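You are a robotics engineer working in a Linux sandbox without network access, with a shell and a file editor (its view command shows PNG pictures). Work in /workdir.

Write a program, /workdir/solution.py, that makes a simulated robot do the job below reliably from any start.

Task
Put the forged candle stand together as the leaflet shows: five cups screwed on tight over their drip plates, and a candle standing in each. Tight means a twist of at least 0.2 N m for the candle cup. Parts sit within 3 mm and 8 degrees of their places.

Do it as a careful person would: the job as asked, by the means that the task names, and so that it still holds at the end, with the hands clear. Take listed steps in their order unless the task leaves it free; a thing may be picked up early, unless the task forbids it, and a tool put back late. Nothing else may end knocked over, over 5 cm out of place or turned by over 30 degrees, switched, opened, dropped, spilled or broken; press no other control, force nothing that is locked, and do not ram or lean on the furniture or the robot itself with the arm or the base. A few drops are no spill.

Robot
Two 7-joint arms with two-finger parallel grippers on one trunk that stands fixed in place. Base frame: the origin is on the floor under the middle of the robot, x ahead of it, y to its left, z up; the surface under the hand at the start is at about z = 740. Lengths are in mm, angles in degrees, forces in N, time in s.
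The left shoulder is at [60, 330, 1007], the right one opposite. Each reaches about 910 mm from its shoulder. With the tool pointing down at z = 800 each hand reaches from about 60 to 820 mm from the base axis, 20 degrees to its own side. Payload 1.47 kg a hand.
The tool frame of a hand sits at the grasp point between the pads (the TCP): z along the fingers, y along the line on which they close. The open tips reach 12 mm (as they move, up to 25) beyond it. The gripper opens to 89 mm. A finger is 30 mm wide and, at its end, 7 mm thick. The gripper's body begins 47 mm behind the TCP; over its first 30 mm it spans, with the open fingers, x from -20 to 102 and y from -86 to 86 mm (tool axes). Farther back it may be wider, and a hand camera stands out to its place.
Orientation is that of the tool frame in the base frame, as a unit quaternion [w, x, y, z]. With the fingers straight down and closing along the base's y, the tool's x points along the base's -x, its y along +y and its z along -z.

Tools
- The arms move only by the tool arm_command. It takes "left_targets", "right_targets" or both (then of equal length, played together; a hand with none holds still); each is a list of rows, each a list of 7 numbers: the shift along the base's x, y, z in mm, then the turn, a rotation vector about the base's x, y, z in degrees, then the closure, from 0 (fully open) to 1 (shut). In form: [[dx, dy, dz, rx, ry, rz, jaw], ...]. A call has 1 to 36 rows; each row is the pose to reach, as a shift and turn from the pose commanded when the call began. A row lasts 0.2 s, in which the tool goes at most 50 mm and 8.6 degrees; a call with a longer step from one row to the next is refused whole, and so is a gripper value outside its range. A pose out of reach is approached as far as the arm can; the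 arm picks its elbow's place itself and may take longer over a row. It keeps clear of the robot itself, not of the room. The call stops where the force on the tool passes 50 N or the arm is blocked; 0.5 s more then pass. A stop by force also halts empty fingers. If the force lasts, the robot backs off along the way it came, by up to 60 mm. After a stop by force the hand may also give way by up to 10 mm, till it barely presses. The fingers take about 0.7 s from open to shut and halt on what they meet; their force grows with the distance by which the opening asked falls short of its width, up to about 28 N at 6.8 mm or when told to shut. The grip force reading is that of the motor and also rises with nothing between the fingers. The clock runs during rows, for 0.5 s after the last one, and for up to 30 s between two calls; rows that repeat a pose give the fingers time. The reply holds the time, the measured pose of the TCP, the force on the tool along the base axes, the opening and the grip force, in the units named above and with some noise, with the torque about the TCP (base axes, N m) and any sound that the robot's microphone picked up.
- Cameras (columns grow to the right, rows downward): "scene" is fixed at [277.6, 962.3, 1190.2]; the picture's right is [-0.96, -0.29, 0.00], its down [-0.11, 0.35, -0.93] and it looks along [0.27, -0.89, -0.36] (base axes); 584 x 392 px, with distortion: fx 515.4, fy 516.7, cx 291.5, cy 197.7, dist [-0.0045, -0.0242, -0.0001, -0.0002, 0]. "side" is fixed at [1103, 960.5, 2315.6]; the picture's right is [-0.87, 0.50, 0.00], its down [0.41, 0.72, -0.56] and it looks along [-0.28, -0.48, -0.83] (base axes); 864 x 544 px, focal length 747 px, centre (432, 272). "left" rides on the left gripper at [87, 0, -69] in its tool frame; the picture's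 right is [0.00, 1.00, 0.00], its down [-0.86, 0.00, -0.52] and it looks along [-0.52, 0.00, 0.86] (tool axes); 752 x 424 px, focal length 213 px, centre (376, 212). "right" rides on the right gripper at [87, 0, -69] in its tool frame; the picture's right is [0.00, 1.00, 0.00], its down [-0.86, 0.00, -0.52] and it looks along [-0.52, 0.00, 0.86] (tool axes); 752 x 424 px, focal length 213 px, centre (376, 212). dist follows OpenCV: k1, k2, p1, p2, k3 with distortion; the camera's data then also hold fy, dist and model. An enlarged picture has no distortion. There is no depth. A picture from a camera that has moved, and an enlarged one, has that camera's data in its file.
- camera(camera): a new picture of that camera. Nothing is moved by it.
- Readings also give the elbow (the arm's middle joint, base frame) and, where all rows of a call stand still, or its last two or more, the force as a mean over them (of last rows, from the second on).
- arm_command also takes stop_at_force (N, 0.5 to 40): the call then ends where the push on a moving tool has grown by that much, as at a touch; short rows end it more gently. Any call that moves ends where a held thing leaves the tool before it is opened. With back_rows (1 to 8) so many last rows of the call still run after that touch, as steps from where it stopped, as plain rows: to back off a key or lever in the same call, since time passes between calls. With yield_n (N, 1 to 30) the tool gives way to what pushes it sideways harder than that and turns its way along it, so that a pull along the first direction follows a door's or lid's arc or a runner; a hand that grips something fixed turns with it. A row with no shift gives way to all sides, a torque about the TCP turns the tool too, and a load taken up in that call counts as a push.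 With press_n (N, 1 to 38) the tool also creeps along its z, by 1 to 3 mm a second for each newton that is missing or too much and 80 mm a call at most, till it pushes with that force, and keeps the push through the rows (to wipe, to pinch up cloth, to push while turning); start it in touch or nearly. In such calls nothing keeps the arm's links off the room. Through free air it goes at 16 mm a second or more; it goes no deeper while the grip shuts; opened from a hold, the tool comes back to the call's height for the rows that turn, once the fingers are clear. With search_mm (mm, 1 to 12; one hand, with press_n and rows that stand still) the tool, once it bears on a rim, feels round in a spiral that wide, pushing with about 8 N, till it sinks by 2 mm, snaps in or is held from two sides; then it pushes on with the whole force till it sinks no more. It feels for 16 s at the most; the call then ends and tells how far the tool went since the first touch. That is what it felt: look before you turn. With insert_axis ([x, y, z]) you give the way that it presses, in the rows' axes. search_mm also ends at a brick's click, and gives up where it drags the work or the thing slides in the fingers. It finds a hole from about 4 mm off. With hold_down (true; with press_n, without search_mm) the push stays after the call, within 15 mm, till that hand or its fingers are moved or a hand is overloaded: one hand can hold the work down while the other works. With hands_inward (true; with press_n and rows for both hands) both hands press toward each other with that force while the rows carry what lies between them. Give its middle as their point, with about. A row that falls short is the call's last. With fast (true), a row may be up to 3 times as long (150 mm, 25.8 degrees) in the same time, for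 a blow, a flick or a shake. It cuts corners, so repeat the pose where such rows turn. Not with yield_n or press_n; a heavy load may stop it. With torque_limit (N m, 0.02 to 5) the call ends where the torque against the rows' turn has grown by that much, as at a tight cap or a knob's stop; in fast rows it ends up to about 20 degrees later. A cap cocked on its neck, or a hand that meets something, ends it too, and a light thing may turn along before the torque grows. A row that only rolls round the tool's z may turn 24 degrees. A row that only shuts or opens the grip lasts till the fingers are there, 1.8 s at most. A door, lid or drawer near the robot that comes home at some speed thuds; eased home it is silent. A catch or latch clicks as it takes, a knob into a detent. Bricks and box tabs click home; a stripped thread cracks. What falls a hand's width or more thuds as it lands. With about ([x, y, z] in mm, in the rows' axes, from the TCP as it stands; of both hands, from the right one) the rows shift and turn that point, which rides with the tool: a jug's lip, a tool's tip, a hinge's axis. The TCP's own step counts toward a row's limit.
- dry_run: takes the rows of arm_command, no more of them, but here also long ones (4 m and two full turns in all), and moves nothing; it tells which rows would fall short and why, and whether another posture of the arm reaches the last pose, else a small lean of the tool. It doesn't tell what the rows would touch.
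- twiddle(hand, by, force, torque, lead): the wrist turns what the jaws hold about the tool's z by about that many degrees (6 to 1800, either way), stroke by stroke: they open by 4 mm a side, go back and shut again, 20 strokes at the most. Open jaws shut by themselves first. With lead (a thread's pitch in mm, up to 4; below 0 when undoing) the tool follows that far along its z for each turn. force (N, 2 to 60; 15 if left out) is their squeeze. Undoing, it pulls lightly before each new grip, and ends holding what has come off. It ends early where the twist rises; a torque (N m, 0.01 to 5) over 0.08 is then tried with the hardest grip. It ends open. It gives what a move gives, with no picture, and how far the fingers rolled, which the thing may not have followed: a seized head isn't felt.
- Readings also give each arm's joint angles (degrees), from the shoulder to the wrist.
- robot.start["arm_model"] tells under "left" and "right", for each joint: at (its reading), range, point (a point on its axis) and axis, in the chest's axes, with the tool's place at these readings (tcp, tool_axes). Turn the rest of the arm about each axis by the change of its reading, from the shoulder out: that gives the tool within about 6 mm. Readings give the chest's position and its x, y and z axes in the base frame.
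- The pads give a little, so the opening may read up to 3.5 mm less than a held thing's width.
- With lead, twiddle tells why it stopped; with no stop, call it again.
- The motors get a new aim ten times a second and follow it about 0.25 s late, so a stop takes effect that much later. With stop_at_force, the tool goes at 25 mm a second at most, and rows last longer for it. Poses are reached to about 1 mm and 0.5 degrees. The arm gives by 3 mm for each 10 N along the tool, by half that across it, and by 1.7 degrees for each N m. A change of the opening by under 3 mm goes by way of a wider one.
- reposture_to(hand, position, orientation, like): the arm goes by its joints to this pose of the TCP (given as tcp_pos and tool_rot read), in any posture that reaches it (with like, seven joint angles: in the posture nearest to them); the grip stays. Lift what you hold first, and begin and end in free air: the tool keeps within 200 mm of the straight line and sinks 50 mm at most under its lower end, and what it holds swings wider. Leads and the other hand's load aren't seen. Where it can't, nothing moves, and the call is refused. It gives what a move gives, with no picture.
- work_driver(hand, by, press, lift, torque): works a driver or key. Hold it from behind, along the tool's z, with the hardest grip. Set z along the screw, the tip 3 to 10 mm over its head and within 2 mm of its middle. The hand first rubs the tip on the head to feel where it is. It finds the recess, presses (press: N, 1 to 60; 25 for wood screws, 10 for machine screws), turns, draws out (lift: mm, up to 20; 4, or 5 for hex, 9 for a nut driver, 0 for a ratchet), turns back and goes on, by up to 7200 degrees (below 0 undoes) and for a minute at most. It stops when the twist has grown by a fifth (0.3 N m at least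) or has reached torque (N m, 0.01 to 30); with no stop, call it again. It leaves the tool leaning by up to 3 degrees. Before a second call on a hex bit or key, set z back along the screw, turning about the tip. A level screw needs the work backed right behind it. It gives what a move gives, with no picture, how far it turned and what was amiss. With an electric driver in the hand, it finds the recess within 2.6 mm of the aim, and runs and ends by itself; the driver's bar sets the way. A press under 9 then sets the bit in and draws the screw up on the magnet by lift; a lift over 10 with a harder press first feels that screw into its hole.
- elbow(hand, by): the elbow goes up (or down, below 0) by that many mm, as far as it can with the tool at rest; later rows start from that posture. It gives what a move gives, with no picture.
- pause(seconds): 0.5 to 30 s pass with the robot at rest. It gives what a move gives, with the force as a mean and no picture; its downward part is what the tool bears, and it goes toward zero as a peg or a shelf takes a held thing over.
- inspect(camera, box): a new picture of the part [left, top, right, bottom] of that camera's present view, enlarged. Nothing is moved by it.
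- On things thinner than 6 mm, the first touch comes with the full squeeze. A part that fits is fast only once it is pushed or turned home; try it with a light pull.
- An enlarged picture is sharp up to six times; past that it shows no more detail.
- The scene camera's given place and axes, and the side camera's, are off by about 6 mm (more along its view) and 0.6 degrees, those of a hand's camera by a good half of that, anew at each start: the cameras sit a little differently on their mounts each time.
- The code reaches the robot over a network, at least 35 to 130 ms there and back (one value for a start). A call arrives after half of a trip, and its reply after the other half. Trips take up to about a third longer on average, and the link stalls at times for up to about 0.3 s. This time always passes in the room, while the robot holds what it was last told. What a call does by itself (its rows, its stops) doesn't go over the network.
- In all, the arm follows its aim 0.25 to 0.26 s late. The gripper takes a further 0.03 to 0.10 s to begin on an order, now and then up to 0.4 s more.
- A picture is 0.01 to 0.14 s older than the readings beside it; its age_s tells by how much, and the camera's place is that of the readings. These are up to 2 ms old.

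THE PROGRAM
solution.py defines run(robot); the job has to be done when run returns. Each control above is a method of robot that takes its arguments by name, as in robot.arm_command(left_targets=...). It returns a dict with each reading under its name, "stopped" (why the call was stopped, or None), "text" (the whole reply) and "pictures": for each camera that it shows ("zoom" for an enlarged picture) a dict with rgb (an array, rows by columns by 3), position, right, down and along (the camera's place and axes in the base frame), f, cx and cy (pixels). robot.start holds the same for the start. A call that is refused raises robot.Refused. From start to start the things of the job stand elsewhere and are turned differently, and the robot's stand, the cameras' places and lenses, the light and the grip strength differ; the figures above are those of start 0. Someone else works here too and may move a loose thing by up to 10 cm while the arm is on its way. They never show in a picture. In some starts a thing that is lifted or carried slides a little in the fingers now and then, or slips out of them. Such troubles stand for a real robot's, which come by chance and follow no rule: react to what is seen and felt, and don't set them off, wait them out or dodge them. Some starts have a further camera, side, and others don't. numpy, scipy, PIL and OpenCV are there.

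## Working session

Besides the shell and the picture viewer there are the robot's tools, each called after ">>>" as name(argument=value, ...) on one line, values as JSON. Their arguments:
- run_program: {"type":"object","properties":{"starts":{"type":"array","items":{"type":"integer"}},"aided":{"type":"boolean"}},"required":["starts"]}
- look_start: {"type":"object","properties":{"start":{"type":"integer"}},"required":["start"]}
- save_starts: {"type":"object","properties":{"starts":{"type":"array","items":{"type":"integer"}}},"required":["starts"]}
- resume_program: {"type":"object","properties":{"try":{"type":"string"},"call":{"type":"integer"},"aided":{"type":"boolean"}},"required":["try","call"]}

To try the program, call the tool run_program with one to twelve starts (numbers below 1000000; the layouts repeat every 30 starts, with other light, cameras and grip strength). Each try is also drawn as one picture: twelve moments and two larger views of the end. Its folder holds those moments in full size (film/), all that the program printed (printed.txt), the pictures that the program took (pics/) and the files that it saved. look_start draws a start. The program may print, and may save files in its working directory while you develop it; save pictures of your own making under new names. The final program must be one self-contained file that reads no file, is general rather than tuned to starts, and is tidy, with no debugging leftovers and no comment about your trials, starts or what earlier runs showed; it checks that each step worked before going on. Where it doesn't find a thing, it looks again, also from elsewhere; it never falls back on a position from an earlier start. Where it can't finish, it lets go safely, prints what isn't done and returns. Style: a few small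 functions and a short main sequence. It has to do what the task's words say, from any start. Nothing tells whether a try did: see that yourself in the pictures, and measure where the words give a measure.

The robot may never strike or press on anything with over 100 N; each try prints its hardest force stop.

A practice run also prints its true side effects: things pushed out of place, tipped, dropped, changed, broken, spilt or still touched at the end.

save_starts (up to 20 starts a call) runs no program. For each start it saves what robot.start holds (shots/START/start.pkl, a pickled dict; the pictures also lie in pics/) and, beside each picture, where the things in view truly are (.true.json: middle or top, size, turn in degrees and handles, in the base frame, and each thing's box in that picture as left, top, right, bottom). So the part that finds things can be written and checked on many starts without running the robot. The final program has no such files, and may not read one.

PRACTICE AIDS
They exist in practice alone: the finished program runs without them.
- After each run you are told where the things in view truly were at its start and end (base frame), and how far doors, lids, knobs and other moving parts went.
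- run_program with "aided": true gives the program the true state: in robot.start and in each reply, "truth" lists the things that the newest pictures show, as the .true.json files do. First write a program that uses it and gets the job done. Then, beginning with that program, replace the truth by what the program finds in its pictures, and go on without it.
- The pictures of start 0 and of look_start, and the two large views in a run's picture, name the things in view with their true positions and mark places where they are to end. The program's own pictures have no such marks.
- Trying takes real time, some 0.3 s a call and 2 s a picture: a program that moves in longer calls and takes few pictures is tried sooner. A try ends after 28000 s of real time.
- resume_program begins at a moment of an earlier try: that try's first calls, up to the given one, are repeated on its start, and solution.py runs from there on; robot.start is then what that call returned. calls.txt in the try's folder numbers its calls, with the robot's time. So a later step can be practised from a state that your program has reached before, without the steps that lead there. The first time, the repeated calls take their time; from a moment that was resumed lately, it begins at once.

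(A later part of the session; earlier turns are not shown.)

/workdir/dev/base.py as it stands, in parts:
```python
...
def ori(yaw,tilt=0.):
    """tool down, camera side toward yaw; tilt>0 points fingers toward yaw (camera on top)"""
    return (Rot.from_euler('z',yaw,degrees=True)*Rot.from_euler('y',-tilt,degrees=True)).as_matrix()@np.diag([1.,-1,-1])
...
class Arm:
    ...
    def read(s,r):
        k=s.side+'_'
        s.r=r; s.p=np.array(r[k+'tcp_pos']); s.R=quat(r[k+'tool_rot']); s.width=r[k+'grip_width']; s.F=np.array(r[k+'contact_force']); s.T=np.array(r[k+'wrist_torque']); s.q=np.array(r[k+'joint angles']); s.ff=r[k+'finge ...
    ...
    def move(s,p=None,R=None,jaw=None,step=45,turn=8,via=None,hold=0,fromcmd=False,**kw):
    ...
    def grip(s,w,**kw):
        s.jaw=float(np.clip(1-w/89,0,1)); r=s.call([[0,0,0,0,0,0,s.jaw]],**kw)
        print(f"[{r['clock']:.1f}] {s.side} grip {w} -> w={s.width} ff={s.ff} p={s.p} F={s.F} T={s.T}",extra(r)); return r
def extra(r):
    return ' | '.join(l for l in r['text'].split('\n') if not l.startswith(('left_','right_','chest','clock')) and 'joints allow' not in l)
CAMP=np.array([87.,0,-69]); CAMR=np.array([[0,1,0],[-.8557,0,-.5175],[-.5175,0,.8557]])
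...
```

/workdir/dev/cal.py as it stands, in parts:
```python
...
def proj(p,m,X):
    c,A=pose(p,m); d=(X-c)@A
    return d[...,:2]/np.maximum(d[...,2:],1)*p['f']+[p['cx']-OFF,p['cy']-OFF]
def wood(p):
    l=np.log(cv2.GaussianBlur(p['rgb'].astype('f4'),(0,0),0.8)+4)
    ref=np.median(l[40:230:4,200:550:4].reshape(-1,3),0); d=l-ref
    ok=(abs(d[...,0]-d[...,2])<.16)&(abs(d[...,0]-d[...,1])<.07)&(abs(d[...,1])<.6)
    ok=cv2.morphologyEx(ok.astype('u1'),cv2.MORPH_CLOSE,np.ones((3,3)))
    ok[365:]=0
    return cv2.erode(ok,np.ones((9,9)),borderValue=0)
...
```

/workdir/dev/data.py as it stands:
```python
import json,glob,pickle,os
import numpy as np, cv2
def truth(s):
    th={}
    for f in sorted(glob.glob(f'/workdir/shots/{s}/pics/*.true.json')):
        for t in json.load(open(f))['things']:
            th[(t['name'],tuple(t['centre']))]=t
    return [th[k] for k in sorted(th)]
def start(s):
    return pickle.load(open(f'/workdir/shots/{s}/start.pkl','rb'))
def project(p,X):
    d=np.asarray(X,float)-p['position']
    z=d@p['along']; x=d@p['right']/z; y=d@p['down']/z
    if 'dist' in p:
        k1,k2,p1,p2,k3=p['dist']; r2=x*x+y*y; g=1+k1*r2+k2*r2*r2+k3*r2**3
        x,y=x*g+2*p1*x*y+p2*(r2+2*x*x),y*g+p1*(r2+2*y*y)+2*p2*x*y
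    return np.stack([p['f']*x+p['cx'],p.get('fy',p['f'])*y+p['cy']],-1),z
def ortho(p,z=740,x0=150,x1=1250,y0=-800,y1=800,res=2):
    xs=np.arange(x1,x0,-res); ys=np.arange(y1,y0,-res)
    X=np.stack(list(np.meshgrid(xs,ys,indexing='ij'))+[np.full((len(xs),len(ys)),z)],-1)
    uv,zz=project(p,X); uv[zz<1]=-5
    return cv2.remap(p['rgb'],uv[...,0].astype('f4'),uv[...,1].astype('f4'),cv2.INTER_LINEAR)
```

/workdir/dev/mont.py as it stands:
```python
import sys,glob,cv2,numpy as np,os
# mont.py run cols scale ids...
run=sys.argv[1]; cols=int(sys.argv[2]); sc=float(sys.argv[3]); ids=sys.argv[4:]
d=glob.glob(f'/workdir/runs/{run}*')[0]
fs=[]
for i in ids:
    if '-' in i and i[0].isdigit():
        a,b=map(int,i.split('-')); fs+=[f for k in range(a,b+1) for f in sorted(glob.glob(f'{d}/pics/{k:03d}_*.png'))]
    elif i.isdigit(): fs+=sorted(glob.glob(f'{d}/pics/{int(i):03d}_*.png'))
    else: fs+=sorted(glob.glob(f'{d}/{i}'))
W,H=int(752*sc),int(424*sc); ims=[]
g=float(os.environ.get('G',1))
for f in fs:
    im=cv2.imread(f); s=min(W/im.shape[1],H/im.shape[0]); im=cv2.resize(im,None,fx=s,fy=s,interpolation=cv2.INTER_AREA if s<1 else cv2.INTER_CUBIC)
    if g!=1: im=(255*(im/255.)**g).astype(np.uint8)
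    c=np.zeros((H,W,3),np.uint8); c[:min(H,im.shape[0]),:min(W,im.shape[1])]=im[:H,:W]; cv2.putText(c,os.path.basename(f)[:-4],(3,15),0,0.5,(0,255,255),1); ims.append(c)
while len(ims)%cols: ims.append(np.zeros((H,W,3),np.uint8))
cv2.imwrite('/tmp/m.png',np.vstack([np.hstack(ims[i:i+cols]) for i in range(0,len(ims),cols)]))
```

>>> run_program(starts=[0], aided=true)

```text
start 0: the program ran to its end; ended at 41 s after 50 calls; force stops 0; side effects: none; picture: runs/009_start0/film.png
truly, at the start (base frame, mm): candle stand foot middle [687.0, 2.0, 840.0], turned -68.0 degrees; twisted sleeve middle [898.0, 204.0, 771.0], turned 28.0 degrees; long scrolled arm middle [771.0, 278.0, 768.0], turned -87.0 degrees; brass collar middle [511.0, 71.0, 753.0], turned -136.0 degrees; short scrolled arm middle [679.0, 440.0, 765.0], turned 91.0 degrees; bright spindle middle [688.0, 252.0, 763.0], turned 15.0 degrees; drip plate middle [585.0, -196.0, 760.0], turned -60.0 degrees; candle middle [521.0, 377.0, 791.0], turned -88.0 degrees; drip plate middle [631.0, -274.0, 760.0], turned -60.0 degrees; candle middle [523.0, 321.0, 791.0], turned -88.0 degrees; drip plate middle [676.0, -351.0, 760.0], turned -60.0 degrees; candle middle [525.0, 265.0, 791.0], turned -88.0 degrees; drip plate middle [677.0, -195.0, 760.0], turned -60.0 degrees; candle middle [527.0, 209.0, 791.0], turned -88.0 degrees; drip plate middle [722.0, -272.0, 760.0], turned -60.0 degrees; candle middle [529.0, 153.0, 791.0], turned -88.0 degrees
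truly, at the end (base frame, mm): candle stand foot middle [687.0, 2.0, 840.0], turned -68.0 degrees; twisted sleeve middle [898.0, 204.0, 771.0], turned 28.0 degrees; long scrolled arm middle [771.0, 278.0, 768.0], turned -87.0 degrees; brass collar middle [511.0, 71.0, 753.0], turned -136.0 degrees; short scrolled arm middle [679.0, 440.0, 765.0], turned 91.0 degrees; bright spindle middle [688.0, 252.0, 763.0], turned 15.0 degrees; drip plate middle [585.0, -196.0, 760.0], turned -60.0 degrees; candle middle [521.0, 377.0, 791.0], turned -88.0 degrees; drip plate middle [631.0, -274.0, 760.0], turned -60.0 degrees; candle middle [523.0, 321.0, 791.0], turned -88.0 degrees; drip plate middle [676.0, -351.0, 760.0], turned -60.0 degrees; candle middle [525.0, 265.0, 791.0], turned -88.0 degrees; drip plate middle [677.0, -195.0, 760.0], turned -60.0 degrees; candle middle [527.0, 209.0, 791.0], turned -88.0 degrees; drip plate middle [722.0, -272.0, 760.0], turned -60.0 degrees; candle middle [529.0, 153.0, 791.0], turned -88.0 degrees
6] from cam [ 660.6 -100.  1020.3] rot diff [-0.06 -0.06 -0.02]
   tcp [ 659.4  -99.6 1019.4] from cam [ 660.2  -99.9 1019.9] rot diff [ 0.01 -0.1  -0.12]
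   tcp [ 659.4  -99.7 1019.5] from cam [ 660.3  -99.9 1020. ] rot diff [ 0.02 -0.1  -0.12]
[16.7] right move n=6 to [ 450. -100.  900.] err [-0.8  0.2  0.5] [ 0.   -0.23 -0.11] w=89.0 ff=0.0 F=[1.1 1.  0.1] T=[ 0.01 -0.01  0.  ] q=[ 86.   2. -55. 127.   2.  52.  29.] stop=None 
   tcp [449.2 -99.8 900.5] from cam [450.2 -99.3 900.9] rot diff [-0.06  0.04 -0.03]
   tcp [449.2 -99.5 900.5] from cam [450.4 -99.3 900.9] rot diff [-0.05 -0.05 -0.1 ]
   tcp [449.3 -99.5 900.5] from cam [450.4 -99.3 900.9] rot diff [-0.06 -0.05 -0.1 ]
[21.2] right move n=1 to [ 450. -100.  880.] err [ 0.  -0.9  0.6] [ 0.   -0.11  0.  ] w=89.0 ff=0.2 F=[1.1 0.8 0.4] T=[ 0.   -0.03 -0.01] q=[ 89.   6. -59. 128.   7.  49.  25.] stop=None 
   tcp [ 450.  -100.9  880.6] from cam [ 451.1 -100.7  880.8] rot diff [-0.05 -0.07 -0.1 ]
   tcp [ 449.9 -100.9  880.6] from cam [ 451.1 -100.7  880.9] rot diff [-0.04 -0.07 -0.1 ]
[24.3] right move n=1 to [450. -90. 880.] err [-0.7  0.2  0.2] [-0.11 -0.11  0.  ] w=89.0 ff=0.0 F=[ 1.   0.  -0.7] T=[0.   0.01 0.01] q=[ 89.   8. -58. 127.   8.  49.  26.] stop=None 
   tcp [449.3 -89.8 880.2] from cam [450.7 -89.9 880.6] rot diff [ 0.   -0.03 -0.11]
   tcp [449.5 -89.9 880.4] from cam [450.7 -90.  880.7] rot diff [-0.06 -0.05 -0.11]
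[27.4] right move n=1 to [ 450. -100.  880.] err [-0.3  0.3  0.8] [ 0.   -0.11  0.  ] w=89.0 ff=0.0 F=[-0.4 -0.9 -0.1] T=[0. 0. 0.] q=[ 89.   6. -59. 128.   7.  49.  26.] stop=None 
   tcp [449.7 -99.7 880.8] from cam [450.7 -99.8 880.9] rot diff [-0.01 -0.09 -0.09]
   tcp [449.6 -99.5 880.7] from cam [450.7 -99.7 880.8] rot diff [ 0.05 -0.08 -0.08]
[33.4] left move n=12 to [ 480.  330. 1000.] err [0.5 0.  0. ] [-0.16 -0.16 -0.16] w=88.7 ff=0.1 F=[0.4 0.3 0.3] T=[-0.01  0.02  0.02] q=[ 20. -11. -19. 123.  -4.  68. -87.] stop=None 
   tcp [ 480.5  330.  1000. ] from cam [480.6 330.3 999.6] rot diff [-0.04 -0.07 -0.11]
   tcp [ 480.5  330.  1000. ] from cam [480.6 330.3 999.6] rot diff [-0.04 -0.06 -0.11]
[38.9] left move n=10 to [ 660.  100. 1020.] err [-0.6  0.4  1.1] [-0.04  0.38  0.04] w=88.7 ff=0.0 F=[-0.2 -0.9 -0.7] T=[-0.02  0.01  0.02] q=[ 31.  10. -10. 110.   3.  25.  -0.] stop=None 
   tcp [ 659.4  100.4 1021.1] from cam [ 659.2  100.4 1020.9] rot diff [-0.05 -0.12 -0.01]
   tcp [ 659.4  100.2 1020.9] from cam [ 659.2  100.4 1020.7] rot diff [-0.03 -0.11 -0.03]
```

```bash
cd /workdir; cat > /tmp/a.py <<'E'
import sys; sys.path.insert(0,'/workdir/dev')
from cal import *
from base import CAMR
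def perview(pics,side,m):
    sg=1 if side=='left' else -1
    X=np.stack(np.meshgrid(np.arange(230,900,1.5),sg*np.arange(-200,600,1.5),[740.],indexing='ij'),-1)[:,:,0]
    O=[];Wt=[]
    for p in pics:
        g=np.log(p['rgb'].astype('f4').mean(2)+4); uv=proj(p,m,X+[0,0,m[6]]).astype('f4')
        wk=(cv2.remap(wood(p).astype('f4'),uv,None,0)*(np.linalg.norm(X-p['position'],axis=-1)<480)).astype('f4'); o=cv2.remap(g,uv,None,1)*wk
        b=lambda s:cv2.GaussianBlur(o,(0,0),s)/(cv2.GaussianBlur(wk,(0,0),s)+1e-4)
        O.append(b(1.3)-b(3)); Wt.append(cv2.erode(wk,np.ones((5,5))))
    O=np.array(O);Wt=np.array(Wt); out=[]
    for k in range(len(pics)):
        w=Wt.sum(0)-Wt[k]; ref=((O*Wt).sum(0)-O[k]*Wt[k])/(w+1e-6); ok=(w>1)&(Wt[k]>0)
        gx,gy=np.gradient(ref,1.5); hx,hy=np.gradient(O[k],1.5); r=(O[k]-ref)[ok]; J=np.c_[gx[ok],gy[ok]]; K=np.c_[hx[ok],hy[ok]]; ww=1/(1+(r/.008)**2)
        out.append(-np.linalg.solve(J.T@(K*ww[:,None]),J.T@(ww*r)))
    return np.array(out)
M={'1left':[-0.98,3.37,0.96,-1.06,-1.4,0.07,-0.05],'1right':[-0.95,0.74,2.62,1.28,-0.53,-1.03,-1.08],'2left':[4.04,0.78,0.09,-0.32,0.96,2.12,0.2],'2right':[2.9,1.27,3.78,0.09,0.06,-1.75,-0.21]}
for s in '12':
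    S=pickle.load(open(f'/workdir/runs/008_start{s}/survey.pkl','rb'))
    for side in('left','right'):
        d=np.array([p['position']-p['R']@[86.7,0,-69.1]-p['tcp'] for p in S[side]])
        print(s,side); print(' cam-tcp',d.T.round(1)); print(' resid',perview(S[side],side,np.array(M[s+side])).T.round(2))
E
python3 /tmp/a.py
```

```text
1 left
 cam-tcp [[ 0.1 -0.4 -0.8 -0.3 -0.6  0.5  0.2 -0.6]
 [ 0.2 -0.   0.6 -0.8 -1.   1.3  0.   0.7]
 [-0.1  0.3 -0.2 -0.6  0.   0.4  0.2 -0.3]]
 resid [[-0.04  0.03 -0.04 -0.03  0.03  0.01  0.03 -0.02]
 [ 0.21  0.12  0.16 -0.56 -0.59 -0.04  0.14 -0.01]]
1 right
 cam-tcp [[ 0.7  0.6  0.5  0.1 -0.3  0.9  1.   0.7]
 [-0.3 -0.4 -0.6  1.1  0.9 -0.6 -0.6 -0.6]
 [ 0.4  0.3  0.6  0.3  0.7  0.8  0.2  0.4]]Traceback (most recent call last):
  File "/tmp/a.py", line 24, in <module>
    print(s,side); print(' cam-tcp',d.T.round(1)); print(' resid',perview(S[side],side,np.array(M[s+side])).T.round(2))
                                                                  ~~~~~~~^^^^^^^^^^^^^^^^^^^^^^^^^^^^^^^^^^
  File "/tmp/a.py", line 17, in perview
    out.append(-np.linalg.solve(J.T@(K*ww[:,None]),J.T@(ww*r)))
                ~~~~~~~~~~~~~~~^^^^^^^^^^^^^^^^^^^^^^^^^^^^^^^
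    r = gufunc(a, b, signature=signature)
    raise LinAlgError("Singular matrix")
numpy.linalg.LinAlgError: Singular matrix
```

```bash
cd /workdir; cat >> dev/base.py <<'E'
def home(A,p,yaw,tilt=0):
    sg=1 if A.side=='left' else -1
    az=np.degrees(np.arctan2(p[1]-330*sg,p[0]-60)); rel=(yaw-az+180)%360-180
    q=Rot.from_matrix(ori(yaw,tilt)).as_quat()
    r=A.robot.reposture_to(hand=A.side,position=[float(v) for v in p],orientation=[float(v) for v in q[[3,0,1,2]]],like=[float(v) for v in(-sg*az,0,0,115,0,60,sg*rel)])
    A.read(r); A.cp=np.array(p,float); A.cR=ori(yaw,tilt); print(f"[{r['clock']:.1f}] {A.side} home",A.p,A.q.round(),extra(r)); return r
def weigh(A):
    r=A.robot.pause(seconds=0.5); A.read(r); print('   weight',r[A.side+'_mean force'],A.T,A.width); 
def tr(r,name):
    return [(t['centre'],t['yaw'],t['tilt'],t['foot_top_z'],t['size']) for t in r['truth'] if name in t['name']]
def see(A,X,half,name=''):
    d=CAMR@(A.R.T@(np.array(X,float)-A.p)-CAMP); u=376+213.3*d[0]/d[2]; v=212+213.3*d[1]/d[2]
    h=max(35.5,213.3*half/d[2]*1.1); w=h*752/424
    u=np.clip(u,w,752-w); v=np.clip(v,h,424-h)
    r=A.robot.inspect(camera=A.side,box=[int(u-w),int(v-h),int(u+w),int(v+h)])
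    print('   see',name,tr(r,name)); return r
E
cat > solution.py <<'E'
import sys,os,time; sys.path.insert(0,'/workdir/dev')
from base import *
def run(robot):
    L=Arm(robot,'left'); R=Arm(robot,'right')
    home(R,[400,-350,1030],0)
    home(L,[640,30,1020],-68,15); L.grip(40)
    L.move([687,2,960],ori(-68,15))
    L.move([687,2,905],ori(-68,15))
    L.grip(0)
    p=L.cp
    for d in ([-20,0,0],[-20,0,3],[-40,0,3],[-40,0,5],[-60,0,5],[-60,20,5],[-60,-10,5]):
        L.move(p+d,ori(-68,15),fromcmd=True,step=5); see(L,L.p-[0,0,150],90,'foot')
    L.move(p+[-60,-10,5],ori(-48,15),fromcmd=True,turn=3); see(L,L.p-[0,0,150],90,'foot')
    L.move(p+[-60,-10,80],ori(-48,15),fromcmd=True,step=20)
    L.move([330,-30,985],ori(-45,15),step=20,fromcmd=True)
    L.move([330,-30,915],ori(-45,15),step=20,fromcmd=True)
    L.move([330,-30,904],ori(-45,15),step=3,fromcmd=True)
    L.grip(40)
    L.move([330,-30,1000],ori(-45,15)); see(L,[330,-30,850],90,'foot')
    # sleeve, tilted
    az=np.degrees(np.arctan2(204-330,838)); Rm=ori(az,42); z=Rm[:,2]; g=np.array([898,204,788.])-10*z
    home(L,g-80*z+[-60,0,120],az,42); L.grip(50)
    L.move(g-60*z,Rm); see(L,[898,204,780],35,'sleeve')
    L.move(g,Rm,step=20); L.grip(0)
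    L.move(g+[-15,0,30],Rm,step=20);weigh(L); see(L,L.p+10*z,35,'sleeve')
    L.move(g+[-100,0,110],Rm); L.move(np.array([640,130,848])-10*z,Rm);L.move(np.array([640,130,792])-10*z,Rm);L.move(np.array([640,130,780])-10*z,Rm,stop_at_force=3)
    L.grip(50); L.move(L.p-60*z,Rm); r=see(L,[640,130,780],35,'sleeve')
    c=np.array(tr(r,'sleeve')[0][0])
    L.move([c[0],c[1],860],ori(0)); L.move([c[0],c[1],812],ori(0)); L.grip(0); L.move([c[0],c[1],1030],ori(0)); weigh(L); see(L,L.p-[0,0,20],35,'sleeve')
    L.move([330,-30,1020],ori(-45)); see(L,L.p-[0,0,40],45,'')
    L.move([330,-30,900],ori(-45),stop_at_force=6); L.grip(45); see(L,L.p-[0,0,60],65,'')
    L.move([330,-30,1020],ori(-45))
E
```

```text
(no output)
```

>>> run_program(starts=[0], aided=true)

```text
start 0: the program ran to its end; ended at 71 s after 57 calls; force stops 0; side effects: none; picture: runs/010_start0/film.png
truly, at the start (base frame, mm): candle stand foot middle [687.0, 2.0, 840.0], turned -68.0 degrees; twisted sleeve middle [898.0, 204.0, 771.0], turned 28.0 degrees; long scrolled arm middle [771.0, 278.0, 768.0], turned -87.0 degrees; brass collar middle [511.0, 71.0, 753.0], turned -136.0 degrees; short scrolled arm middle [679.0, 440.0, 765.0], turned 91.0 degrees; bright spindle middle [688.0, 252.0, 763.0], turned 15.0 degrees; drip plate middle [585.0, -196.0, 760.0], turned -60.0 degrees; candle middle [521.0, 377.0, 791.0], turned -88.0 degrees; drip plate middle [631.0, -274.0, 760.0], turned -60.0 degrees; candle middle [523.0, 321.0, 791.0], turned -88.0 degrees; drip plate middle [676.0, -351.0, 760.0], turned -60.0 degrees; candle middle [525.0, 265.0, 791.0], turned -88.0 degrees; drip plate middle [677.0, -195.0, 760.0], turned -60.0 degrees; candle middle [527.0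, 209.0, 791.0], turned -88.0 degrees; drip plate middle [722.0, -272.0, 760.0], turned -60.0 degrees; candle middle [529.0, 153.0, 791.0], turned -88.0 degrees
truly, at the end (base frame, mm): candle stand foot middle [331.0, -32.0, 840.0], turned -45.0 degrees; twisted sleeve middle [332.0, -31.0, 795.0], turned 0.0 degrees; long scrolled arm middle [771.0, 278.0, 768.0], turned -87.0 degrees; brass collar middle [511.0, 71.0, 753.0], turned -136.0 degrees; short scrolled arm middle [679.0, 440.0, 765.0], turned 91.0 degrees; bright spindle middle [688.0, 252.0, 763.0], turned 15.0 degrees; drip plate middle [585.0, -196.0, 760.0], turned -60.0 degrees; candle middle [521.0, 377.0, 791.0], turned -88.0 degrees; drip plate middle [631.0, -274.0, 760.0], turned -60.0 degrees; candle middle [523.0, 321.0, 791.0], turned -88.0 degrees; drip plate middle [676.0, -351.0, 760.0], turned -60.0 degrees; candle middle [525.0, 265.0, 791.0], turned -88.0 degrees; drip plate middle [677.0, -195.0, 760.0], turned -60.0 degrees; candle middle [527.0, 209.0, 791.0], turned -88.0 degrees; drip plate middle [722.0, -272.0, 760.0], turned -60.0 degrees; candle middle [530.0, 153.0, 791.0], turned -85.0 degrees
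6.0], [33.0, 33.0, 26.0]), ([679.0, 440.0, 765.0], 91.0, 0, [740.0, 790.0], [200.0, 30.0, 50.0]), ([688.0, 252.0, 763.0], 15.0, 0, [740.0, 786.0], [24.0, 24.0, 46.0]), ([585.0, -196.0, 760.0], -60.0, 0, [756.0, 764.0], [50.0, 50.0, 8.0]), ([521.0, 377.0, 791.0], -88.0, 0, [745.0, 837.0], [21.0, 21.0, 92.0]), ([631.0, -274.0, 760.0], -60.0, 0, [756.0, 764.0], [50.0, 50.0, 8.0]), ([523.0, 321.0, 791.0], -88.0, 0, [745.0, 837.0], [21.0, 21.0, 92.0]), ([676.0, -351.0, 760.0], -60.0, 0, [756.0, 764.0], [50.0, 50.0, 8.0]), ([525.0, 265.0, 791.0], -88.0, 0, [745.0, 837.0], [21.0, 21.0, 92.0]), ([677.0, -195.0, 760.0], -60.0, 0, [756.0, 764.0], [50.0, 50.0, 8.0]), ([527.0, 209.0, 791.0], -88.0, 0, [745.0, 837.0], [21.0, 21.0, 92.0]), ([722.0, -272.0, 760.0], -60.0, 0, [756.0, 764.0], [50.0, 50.0, 8.0]), ([530.0, 153.0, 791.0], -85.0, 0, [745.0, 837.0], [21.0, 21.0, 92.0])]
[68.9] left move n=3 to [330. -30. 900.] err [-0.2 -0.2  1. ] [0.   0.   0.23] w=29.8 ff=27.8 F=[ 0.8  0.3 -1.9] T=[ 0.01 -0.02  0.02] q=[ 27.   1.  26. 127.  -0.  52.   9.] stop=None 
[69.9] left grip 45 -> w=45.0 ff=0.0 p=[329.8 -30.2 901.1] F=[ 0.1 -0.9  0.5] T=[ 0.    0.   -0.01] 
   see  [([331.0, -32.0, 840.0], -45.0, 0, [740.0, 940.0], [160.0, 160.0, 201.0]), ([332.0, -31.0, 795.0], 0.0, 0, [764.0, 826.0], [30.0, 30.0, 62.0]), ([771.0, 278.0, 768.0], -87.0, 0, [740.0, 796.0], [274.0, 30.0, 56.0]), ([511.0, 71.0, 753.0], -136.0, 0, [740.0, 766.0], [33.0, 33.0, 26.0]), ([679.0, 440.0, 765.0], 91.0, 0, [740.0, 790.0], [200.0, 30.0, 50.0]), ([688.0, 252.0, 763.0], 15.0, 0, [740.0, 786.0], [24.0, 24.0, 46.0]), ([585.0, -196.0, 760.0], -60.0, 0, [756.0, 764.0], [50.0, 50.0, 8.0]), ([521.0, 377.0, 791.0], -88.0, 0, [745.0, 837.0], [21.0, 21.0, 92.0]), ([631.0, -274.0, 760.0], -60.0, 0, [756.0, 764.0], [50.0, 50.0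, 8.0]), ([523.0, 321.0, 791.0], -88.0, 0, [745.0, 837.0], [21.0, 21.0, 92.0]), ([676.0, -351.0, 760.0], -60.0, 0, [756.0, 764.0], [50.0, 50.0, 8.0]), ([525.0, 265.0, 791.0], -88.0, 0, [745.0, 837.0], [21.0, 21.0, 92.0]), ([677.0, -195.0, 760.0], -60.0, 0, [756.0, 764.0], [50.0, 50.0, 8.0]), ([527.0, 209.0, 791.0], -88.0, 0, [745.0, 837.0], [21.0, 21.0, 92.0]), ([722.0, -272.0, 760.0], -60.0, 0, [756.0, 764.0], [50.0, 50.0, 8.0]), ([530.0, 153.0, 791.0], -85.0, 0, [745.0, 837.0], [21.0, 21.0, 92.0])]
[71.1] left move n=3 to [ 330.  -30. 1020.] err [ 0.6  0.6 -1.9] [ 0.17 -0.19 -0.28] w=45.0 ff=0.1 F=[ 0.6  0.6 -0.5] T=[-0.02  0.01 -0.04] q=[ 27.  -6.  25. 114.   2.  71.   6.] stop=None
```

```bash
cd /workdir; cut -c1-230 runs/010_start0/printed.txt | head -44 | sed 's/ff=[^ ]* //; s/stop=None//'; G=0.7 python3 dev/mont.py 010 4 0.6 20-70
```

```text
[3.5] right home [ 400.1 -350.4 1029.7] [ -3. -27.  -0. 132.  -0.  75.  -3.] 
[6.4] left home [ 640.2   29.6 1020. ] [ 15.  28.  13.  75.   4.  67. -44.] 
[7.6] left grip 40 -> w=40.3 p=[ 640.1   29.7 1020.3] F=[-0.3  0.7 -0.1] T=[-0.02  0.02  0.01] 
[8.7] left move n=2 to [687.   2. 960.] err [-0.5  0.9 -1.3] [-0.06 -0.07  0.05] w=40.3 F=[-0.4  1.2 -0.6] T=[ 0.02  0.   -0.01] q=[ 17.  42.  12.  63.   2.  64. -43.]  
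[9.7] left move n=2 to [687.   2. 905.] err [-0.6 -0.3  1.4] [-0.12 -0.16  0.06] w=40.3 F=[-0.6 -0.1  0.1] T=[-0.01  0.    0.02] q=[ 17.  43.  12.  69.   2.  57. -44.]  
[10.9] left grip 0 -> w=8.1 p=[687.3   2.3 906.2] F=[2.  0.  0.2] T=[ 0.01 -0.02 -0.06] 
[12.4] left move n=4 to [667.   2. 905.] err [4.7 1.1 2. ] [-0.1  -0.72  0.22] w=8.1 F=[ 9.9 -0.7 -0.8] T=[ 0.04 -0.18 -0.02] q=[ 17.  39.  12.  76.   2.  54. -44.]  
   see foot [([672.0, 3.0, 841.0], -68.0, 1, [740.0, 943.0], [160.0, 160.0, 201.0])]
[13.2] left move n=1 to [667.   2. 908.] err [ 3.9  0.6 -0.5] [ 0.   -0.79  0.14] w=8.1 F=[ 9.3 -0.2 -4.4] T=[ 0.04 -0.28 -0.05] q=[ 17.  39.  12.  76.   2.  53. -43.]  
   see foot [([672.0, 3.0, 842.0], -68.0, 1, [740.0, 943.0], [160.0, 160.0, 201.0])]
[14.7] left move n=4 to [647.   2. 908.] err [ 3.6  1.  -0.6] [-0.21 -0.53 -0.06] w=8.1 F=[ 9.2 -0.8 -2.9] T=[ 0.01 -0.23 -0.03] q=[ 17.  35.  13.  83.   3.  51. -43.]  
   see foot [([652.0, 3.0, 841.0], -68.0, 1, [740.0, 943.0], [160.0, 160.0, 201.0])]
[15.6] left move n=1 to [647.   2. 910.] err [ 3.3  0.7 -2.5] [-0.02 -0.66 -0.04] w=8.1 F=[ 7.6 -0.9 -5.5] T=[ 0.01 -0.29 -0.02] q=[ 17.  35.  13.  83.   3.  51. -43.]  
   see foot [([652.0, 3.0, 842.0], -68.0, 1, [740.0, 943.0], [160.0, 160.0, 201.0])]
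[17.1] left move n=4 to [627.   2. 910.] err [ 2.9  1.5 -2.8] [ 0.07 -0.29  0.08] w=8.1 F=[ 6.8  0.  -5.9] T=[ 0.12 -0.08 -0.07] q=[ 16.  32.  13.  88.   3.  49. -43.]  
   see foot [([631.0, 3.0, 841.0], -68.0, 1, [740.0, 942.0], [160.0, 160.0, 201.0])]
[18.6] left move n=4 to [627.  22. 910.] err [-1.3 -9.4  0.1] [-1.14 -0.39 -0.77] w=8.1 F=[ 3.7 -9.6 -2.9] T=[-0.4  -0.22 -0.03] q=[ 14.  30.  14.  91.   5.  48. -45.]  
   see foot [([627.0, 10.0, 844.0], -69.0, 3, [739.0, 949.0], [160.0, 160.0, 201.0])]
[20.4] left move n=6 to [627.  -8. 910.] err [ 1.4  8.4 -1.8] [1.05 0.18 0.3 ] w=8.1 F=[-2.3 10.3 -1.3] T=[ 0.41 -0.02  0.03] q=[ 18.  32.  13.  87.   2.  50. -41.]  
   see foot [([628.0, 2.0, 842.0], -68.0, 2, [739.0, 946.0], [160.0, 160.0, 201.0])]
[22.5] left move n=7 to [627.  -8. 910.] err [-5.7 -5.9 -3.6] [-0.19  0.45 -0.8 ] w=8.1 F=[-6.4 -4.6 -4.4] T=[-0.21  0.07 -0.1 ] q=[ 23.  30.   8.  91.   1.  45. -19.]  
   see foot [([621.0, -14.0, 841.0], -49.0, 0, [740.0, 941.0], [160.0, 160.0, 201.0])]
[25.0] left move n=4 to [627.  -8. 985.] err [ 0.3 -1.3  1.4] [ 0.32  0.39 -0.08] w=8.1 F=[  0.2  -0.3 -20.9] T=[ 0.01  0.02 -0.02] q=[ 23.  27.   8.  82.   1.  58. -18.]  
[29.5] left move n=15 to [330. -30. 985.] err [ 0.9 -1.1  1.5] [ 0.44  0.38 -0.27] w=8.1 F=[ -0.1   0.5 -19.6] T=[ 0.02  0.02 -0.03] q=[ 33. -15.  20. 133.   4.  47.   5.]  
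[31.6] left move n=4 to [330. -30. 915.] err [ 0.8 -0.9  0.9] [ 0.5   0.23 -0.25] w=8.1 F=[  0.3   0.7 -20.6] T=[0.03 0.03 0.02] q=[ 33.  -9.  21. 140.   2.  34.   7.]  
[33.0] left move n=4 to [330. -30. 904.] err [ 0.8 -1.5  3.1] [ 0.2   0.1  -0.31] w=8.1 F=[  1.   -1.4 -18.4] T=[-0.04  0.03 -0.03] q=[ 32.  -8.  21. 141.   1.  32.   8.]  
[35.1] left grip 40 -> w=39.8 p=[329.9 -30.8 905.1] F=[0.  0.  0.1] T=[ 0.    0.   -0.01] 
[36.2] left move n=3 to [ 330.  -30. 1000.] err [-0.2  1.3 -1.9] [-0.13 -0.24  0.16] w=39.8 F=[ 0.  -0.8 -0.5] T=[-0.01  0.02 -0.01] q=[ 33. -17.  20. 133.   5.  48.   5.]  
   see foot [([331.0, -32.0, 840.0], -45.0, 0, [740.0, 940.0], [160.0, 160.0, 201.0])]
[38.1] left home [778.5 213.4 974.9] [-16.  31.  28.  95. -37.  17.  27.] 
[39.5] left grip 50 -> w=49.7 p=[778.9 213.1 974.5] F=[-0.8 -0.4 -0.9] T=[ 0.03  0.03 -0.01] 
[41.0] left move n=4 to [851.7 211.  840. ] err [-1.28  0.14  0.38] [-0.05  0.04  0.05] w=49.7 F=[-0.6  0.1 -0.9] T=[ 0.03 -0.02  0.  ] q=[ -6.  56.  17.  74. -42.  12.  28.]  
   see sleeve [([898.0, 204.0, 771.0], 28.0, 0, [740.0, 802.0], [30.0, 30.0, 62.0])]
[42.5] left move n=4 to [891.4 205.  795.4] err [1.72 0.41 1.67] [-0.07 -0.21  0.05] w=49.7 F=[ 0.4 -0.8  0.6] T=[-0.03  0.04  0.  ] q=[ -2.  73.  20.  52. -38.  18.  21.]  
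[43.5] left grip 0 -> w=30.5 p=[892.3 204.5 796.7] F=[-1.1  0.1  1.6] T=[-0.02  0.02 -0.04] 
[44.6] left move n=2 to [876.4 205.  825.4] err [-0.28  1.21 -1.73] [0.33 0.27 0.07] w=29.5 F=[-1.2  0.1 -1.6] T=[-0.03  0.03  0.02] q=[ -4.  64.  19.  62. -39.  16.  24.]  
   weight [-0.12, 0.16, -2.18] [-0.01 -0.02  0.01] 29.5
   see sleeve [([880.0, 205.0, 798.0], 35.0, 1, [767.0, 829.0], [30.0, 30.0, 62.0])]
[47.1] left move n=3 to [791.4 205.  905.4] err [ 0.52 -0.79  0.37] [ 0.08 -0.22 -0.02] w=29.5 F=[ 0.1  0.1 -2.6] T=[0.   0.02 0.  ] q=[ -8.  39.  19.  93. -44.  10.  34.]  
[49.0] left move n=5 to [633.4 131.  855.4] err [-0.38  1.21  0.07] [-0.17 -0.05  0.01] w=29.5 F=[ 0.  -0.1 -1.7] T=[-0.01  0.01 -0.02] q=[ 56.  31. -49. 121. -68. -16.  85.]  
[50.1] left move n=2 to [633.4 131.  799.4] err [ 1.12 -0.49  0.07] [-0.13 -0.06 -0.09] w=29.5 F=[-0.4 -0.7 -1.4] T=[0.01 0.02 0.03] q=[ 63.  48. -57. 121. -54. -28.  83.]  
[51.1] left move n=1 to [633.4 131.  787.4] err [ 0.22 -0.49 10.07] [-0.06 -0.06  0.05] w=29.5 F=[-0.5  0.4 -2.1] T=[ 0.02 -0.01 -0.01] q=[ 63.  48. -57. 121. -54. -28.  83.] stop=stopped in row 1 (left hand): the force on
[52.3] left grip 50 -> w=50.2 p=[633.8 130.5 797.8] F=[-0.6 -0.7  0.2] T=[ 0.   -0.01 -0.04] 
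[53.3] left move n=2 to [594.1 136.5 842.4] err [-0.1   0.23  0.61] [-0.18 -0.2   0.01] w=50.2 F=[-0.2 -0.9  0.8] T=[ 0.02 -0.02  0.03] q=[ 72.  36. -64. 131. -56. -25.  80.]  
```

View /tmp/m.png

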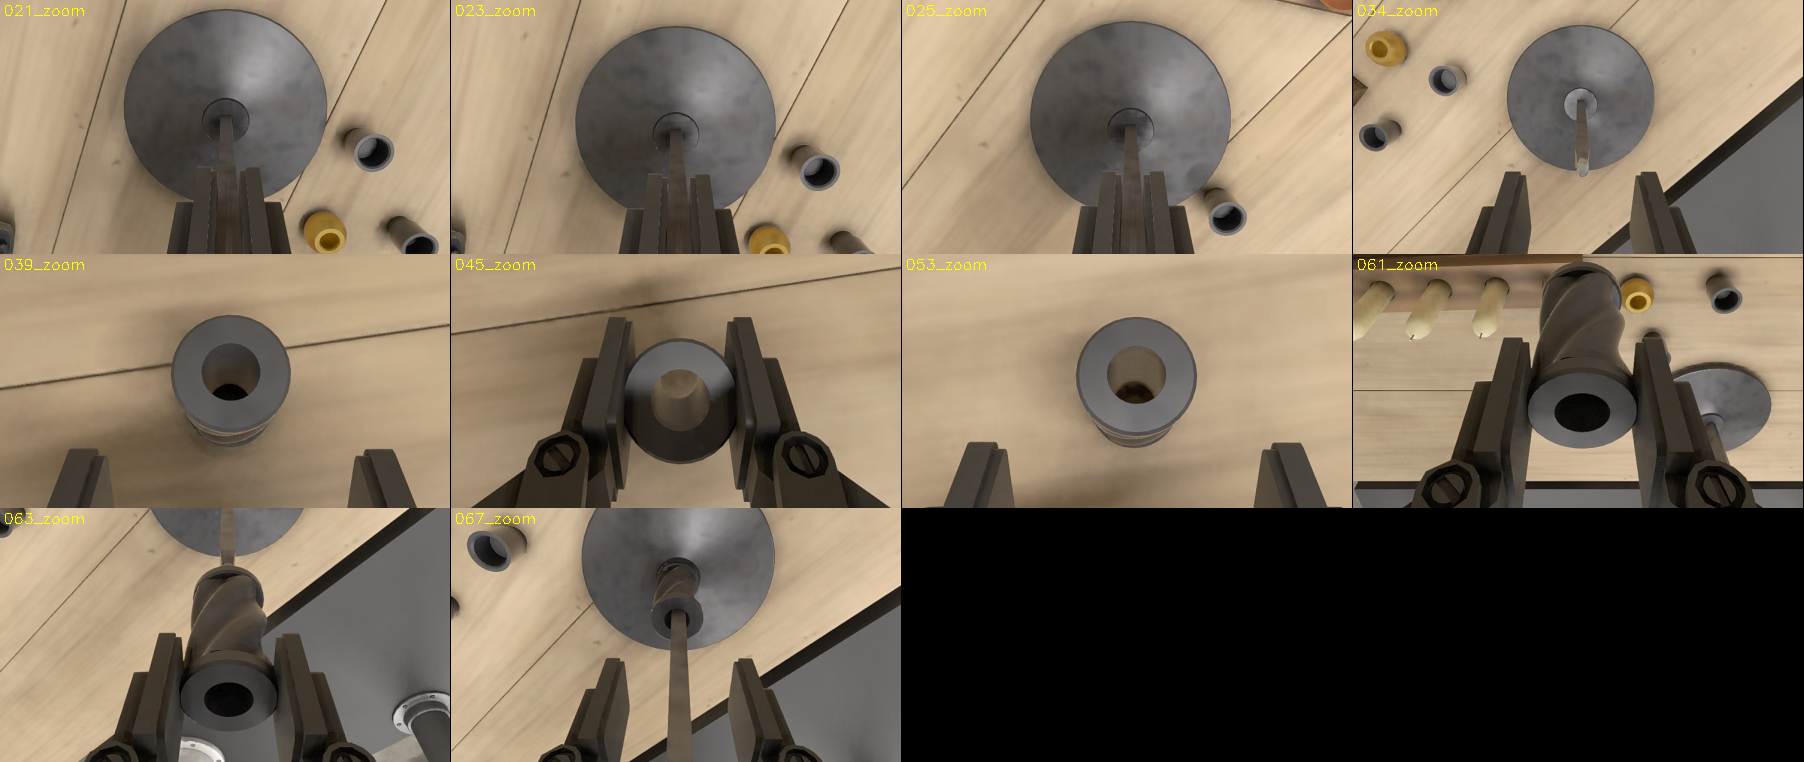

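```bash
cd /workdir; tail -3 runs/010_start0/calls.txt; cat > solution.py <<'E'
import sys,os,time; sys.path.insert(0,'/workdir/dev')
from base import *
import io,contextlib
def run(robot):
  with open('log.txt','w') as f, contextlib.redirect_stdout(f):
    L=Arm(robot,'left'); R=Arm(robot,'right'); L.jaw=.5; R.jaw=0
    P=np.array([331,-32.])
    for name,xy,yaw,z,put,zend in (('long',(771,278),-87,767,-45,897),('collar',(511,71),-45,767,-45,897),('short',(679,440),-89,767,45,897),('spindle',(688,252),0,790,-45,915)):
        home(L,[xy[0]-60,xy[1],960],yaw); L.grip(50)
        L.move([*xy,840],ori(yaw)); see(L,[*xy,750],40,name)
        L.move([*xy,z],ori(yaw),step=30); L.grip(0)
        L.move([*xy,830],ori(yaw)); weigh(L)
        L.move([xy[0]-60,xy[1],990],ori(yaw)); L.move([*P,1010],ori(put)); L.move([*P,z-740+950],ori(put)); see(L,L.p-[0,0,20],35,name)
        L.move([*P,zend],ori(put),stop_at_force=6); see(L,L.p-[0,0,20],35,name); L.grip(50); L.move([*P,1020],ori(put)); see(L,[*P,880],85,name)
    see(L,[*P,930],25,'foot')
    robot.camera(camera='scene')
    home(L,[400,400,1030],0)
    home(R,[450,-250,1030],0)
    R.move([450,-20,900],ori(30,30)); robot.camera(camera='right')
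    R.move([450,-250,1030],ori(0))
E
```

```text
55 69.9 s arm_command
56 69.9 s inspect
57 71.1 s arm_command
```

>>> resume_program(try="010_start0", call=57, aided=true)

```text
start 0: the program ran to its end; ended at 165 s after 75 calls; force stops 0; side effects: none; picture: runs/011_start0/film.png
truly, at the start (base frame, mm): candle stand foot middle [687.0, 2.0, 840.0], turned -68.0 degrees; twisted sleeve middle [898.0, 204.0, 771.0], turned 28.0 degrees; long scrolled arm middle [771.0, 278.0, 768.0], turned -87.0 degrees; brass collar middle [511.0, 71.0, 753.0], turned -136.0 degrees; short scrolled arm middle [679.0, 440.0, 765.0], turned 91.0 degrees; bright spindle middle [688.0, 252.0, 763.0], turned 15.0 degrees; drip plate middle [585.0, -196.0, 760.0], turned -60.0 degrees; candle middle [521.0, 377.0, 791.0], turned -88.0 degrees; drip plate middle [631.0, -274.0, 760.0], turned -60.0 degrees; candle middle [523.0, 321.0, 791.0], turned -88.0 degrees; drip plate middle [676.0, -351.0, 760.0], turned -60.0 degrees; candle middle [525.0, 265.0, 791.0], turned -88.0 degrees; drip plate middle [677.0, -195.0, 760.0], turned -60.0 degrees; candle middle [527.0, 209.0, 791.0], turned -88.0 degrees; drip plate middle [722.0, -272.0, 760.0], turned -60.0 degrees; candle middle [529.0, 153.0, 791.0], turned -88.0 degrees
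truly, at the end (base frame, mm): candle stand foot middle [334.0, -30.0, 840.0], turned -41.0 degrees; twisted sleeve middle [335.0, -30.0, 795.0], turned 7.0 degrees; long scrolled arm middle [819.0, 280.0, 755.0], turned -88.0 degrees; brass collar middle [334.0, -31.0, 839.0], turned -130.0 degrees; short scrolled arm middle [334.0, -30.0, 877.0], turned -131.0 degrees; bright spindle middle [670.0, 252.0, 763.0], turned -7.0 degrees; drip plate middle [585.0, -196.0, 760.0], turned -60.0 degrees; candle middle [521.0, 377.0, 791.0], turned -88.0 degrees; drip plate middle [631.0, -274.0, 760.0], turned -60.0 degrees; candle middle [523.0, 321.0, 791.0], turned -88.0 degrees; drip plate middle [676.0, -351.0, 760.0], turned -60.0 degrees; candle middle [525.0, 265.0, 791.0], turned -88.0 degrees; drip plate middle [677.0, -195.0, 760.0], turned -60.0 degrees; candle middle [527.0, 209.0, 791.0], turned -88.0 degrees; drip plate middle [722.0, -272.0, 760.0], turned -60.0 degrees; candle middle [530.0, 153.0, 791.0], turned -87.0 degrees
```

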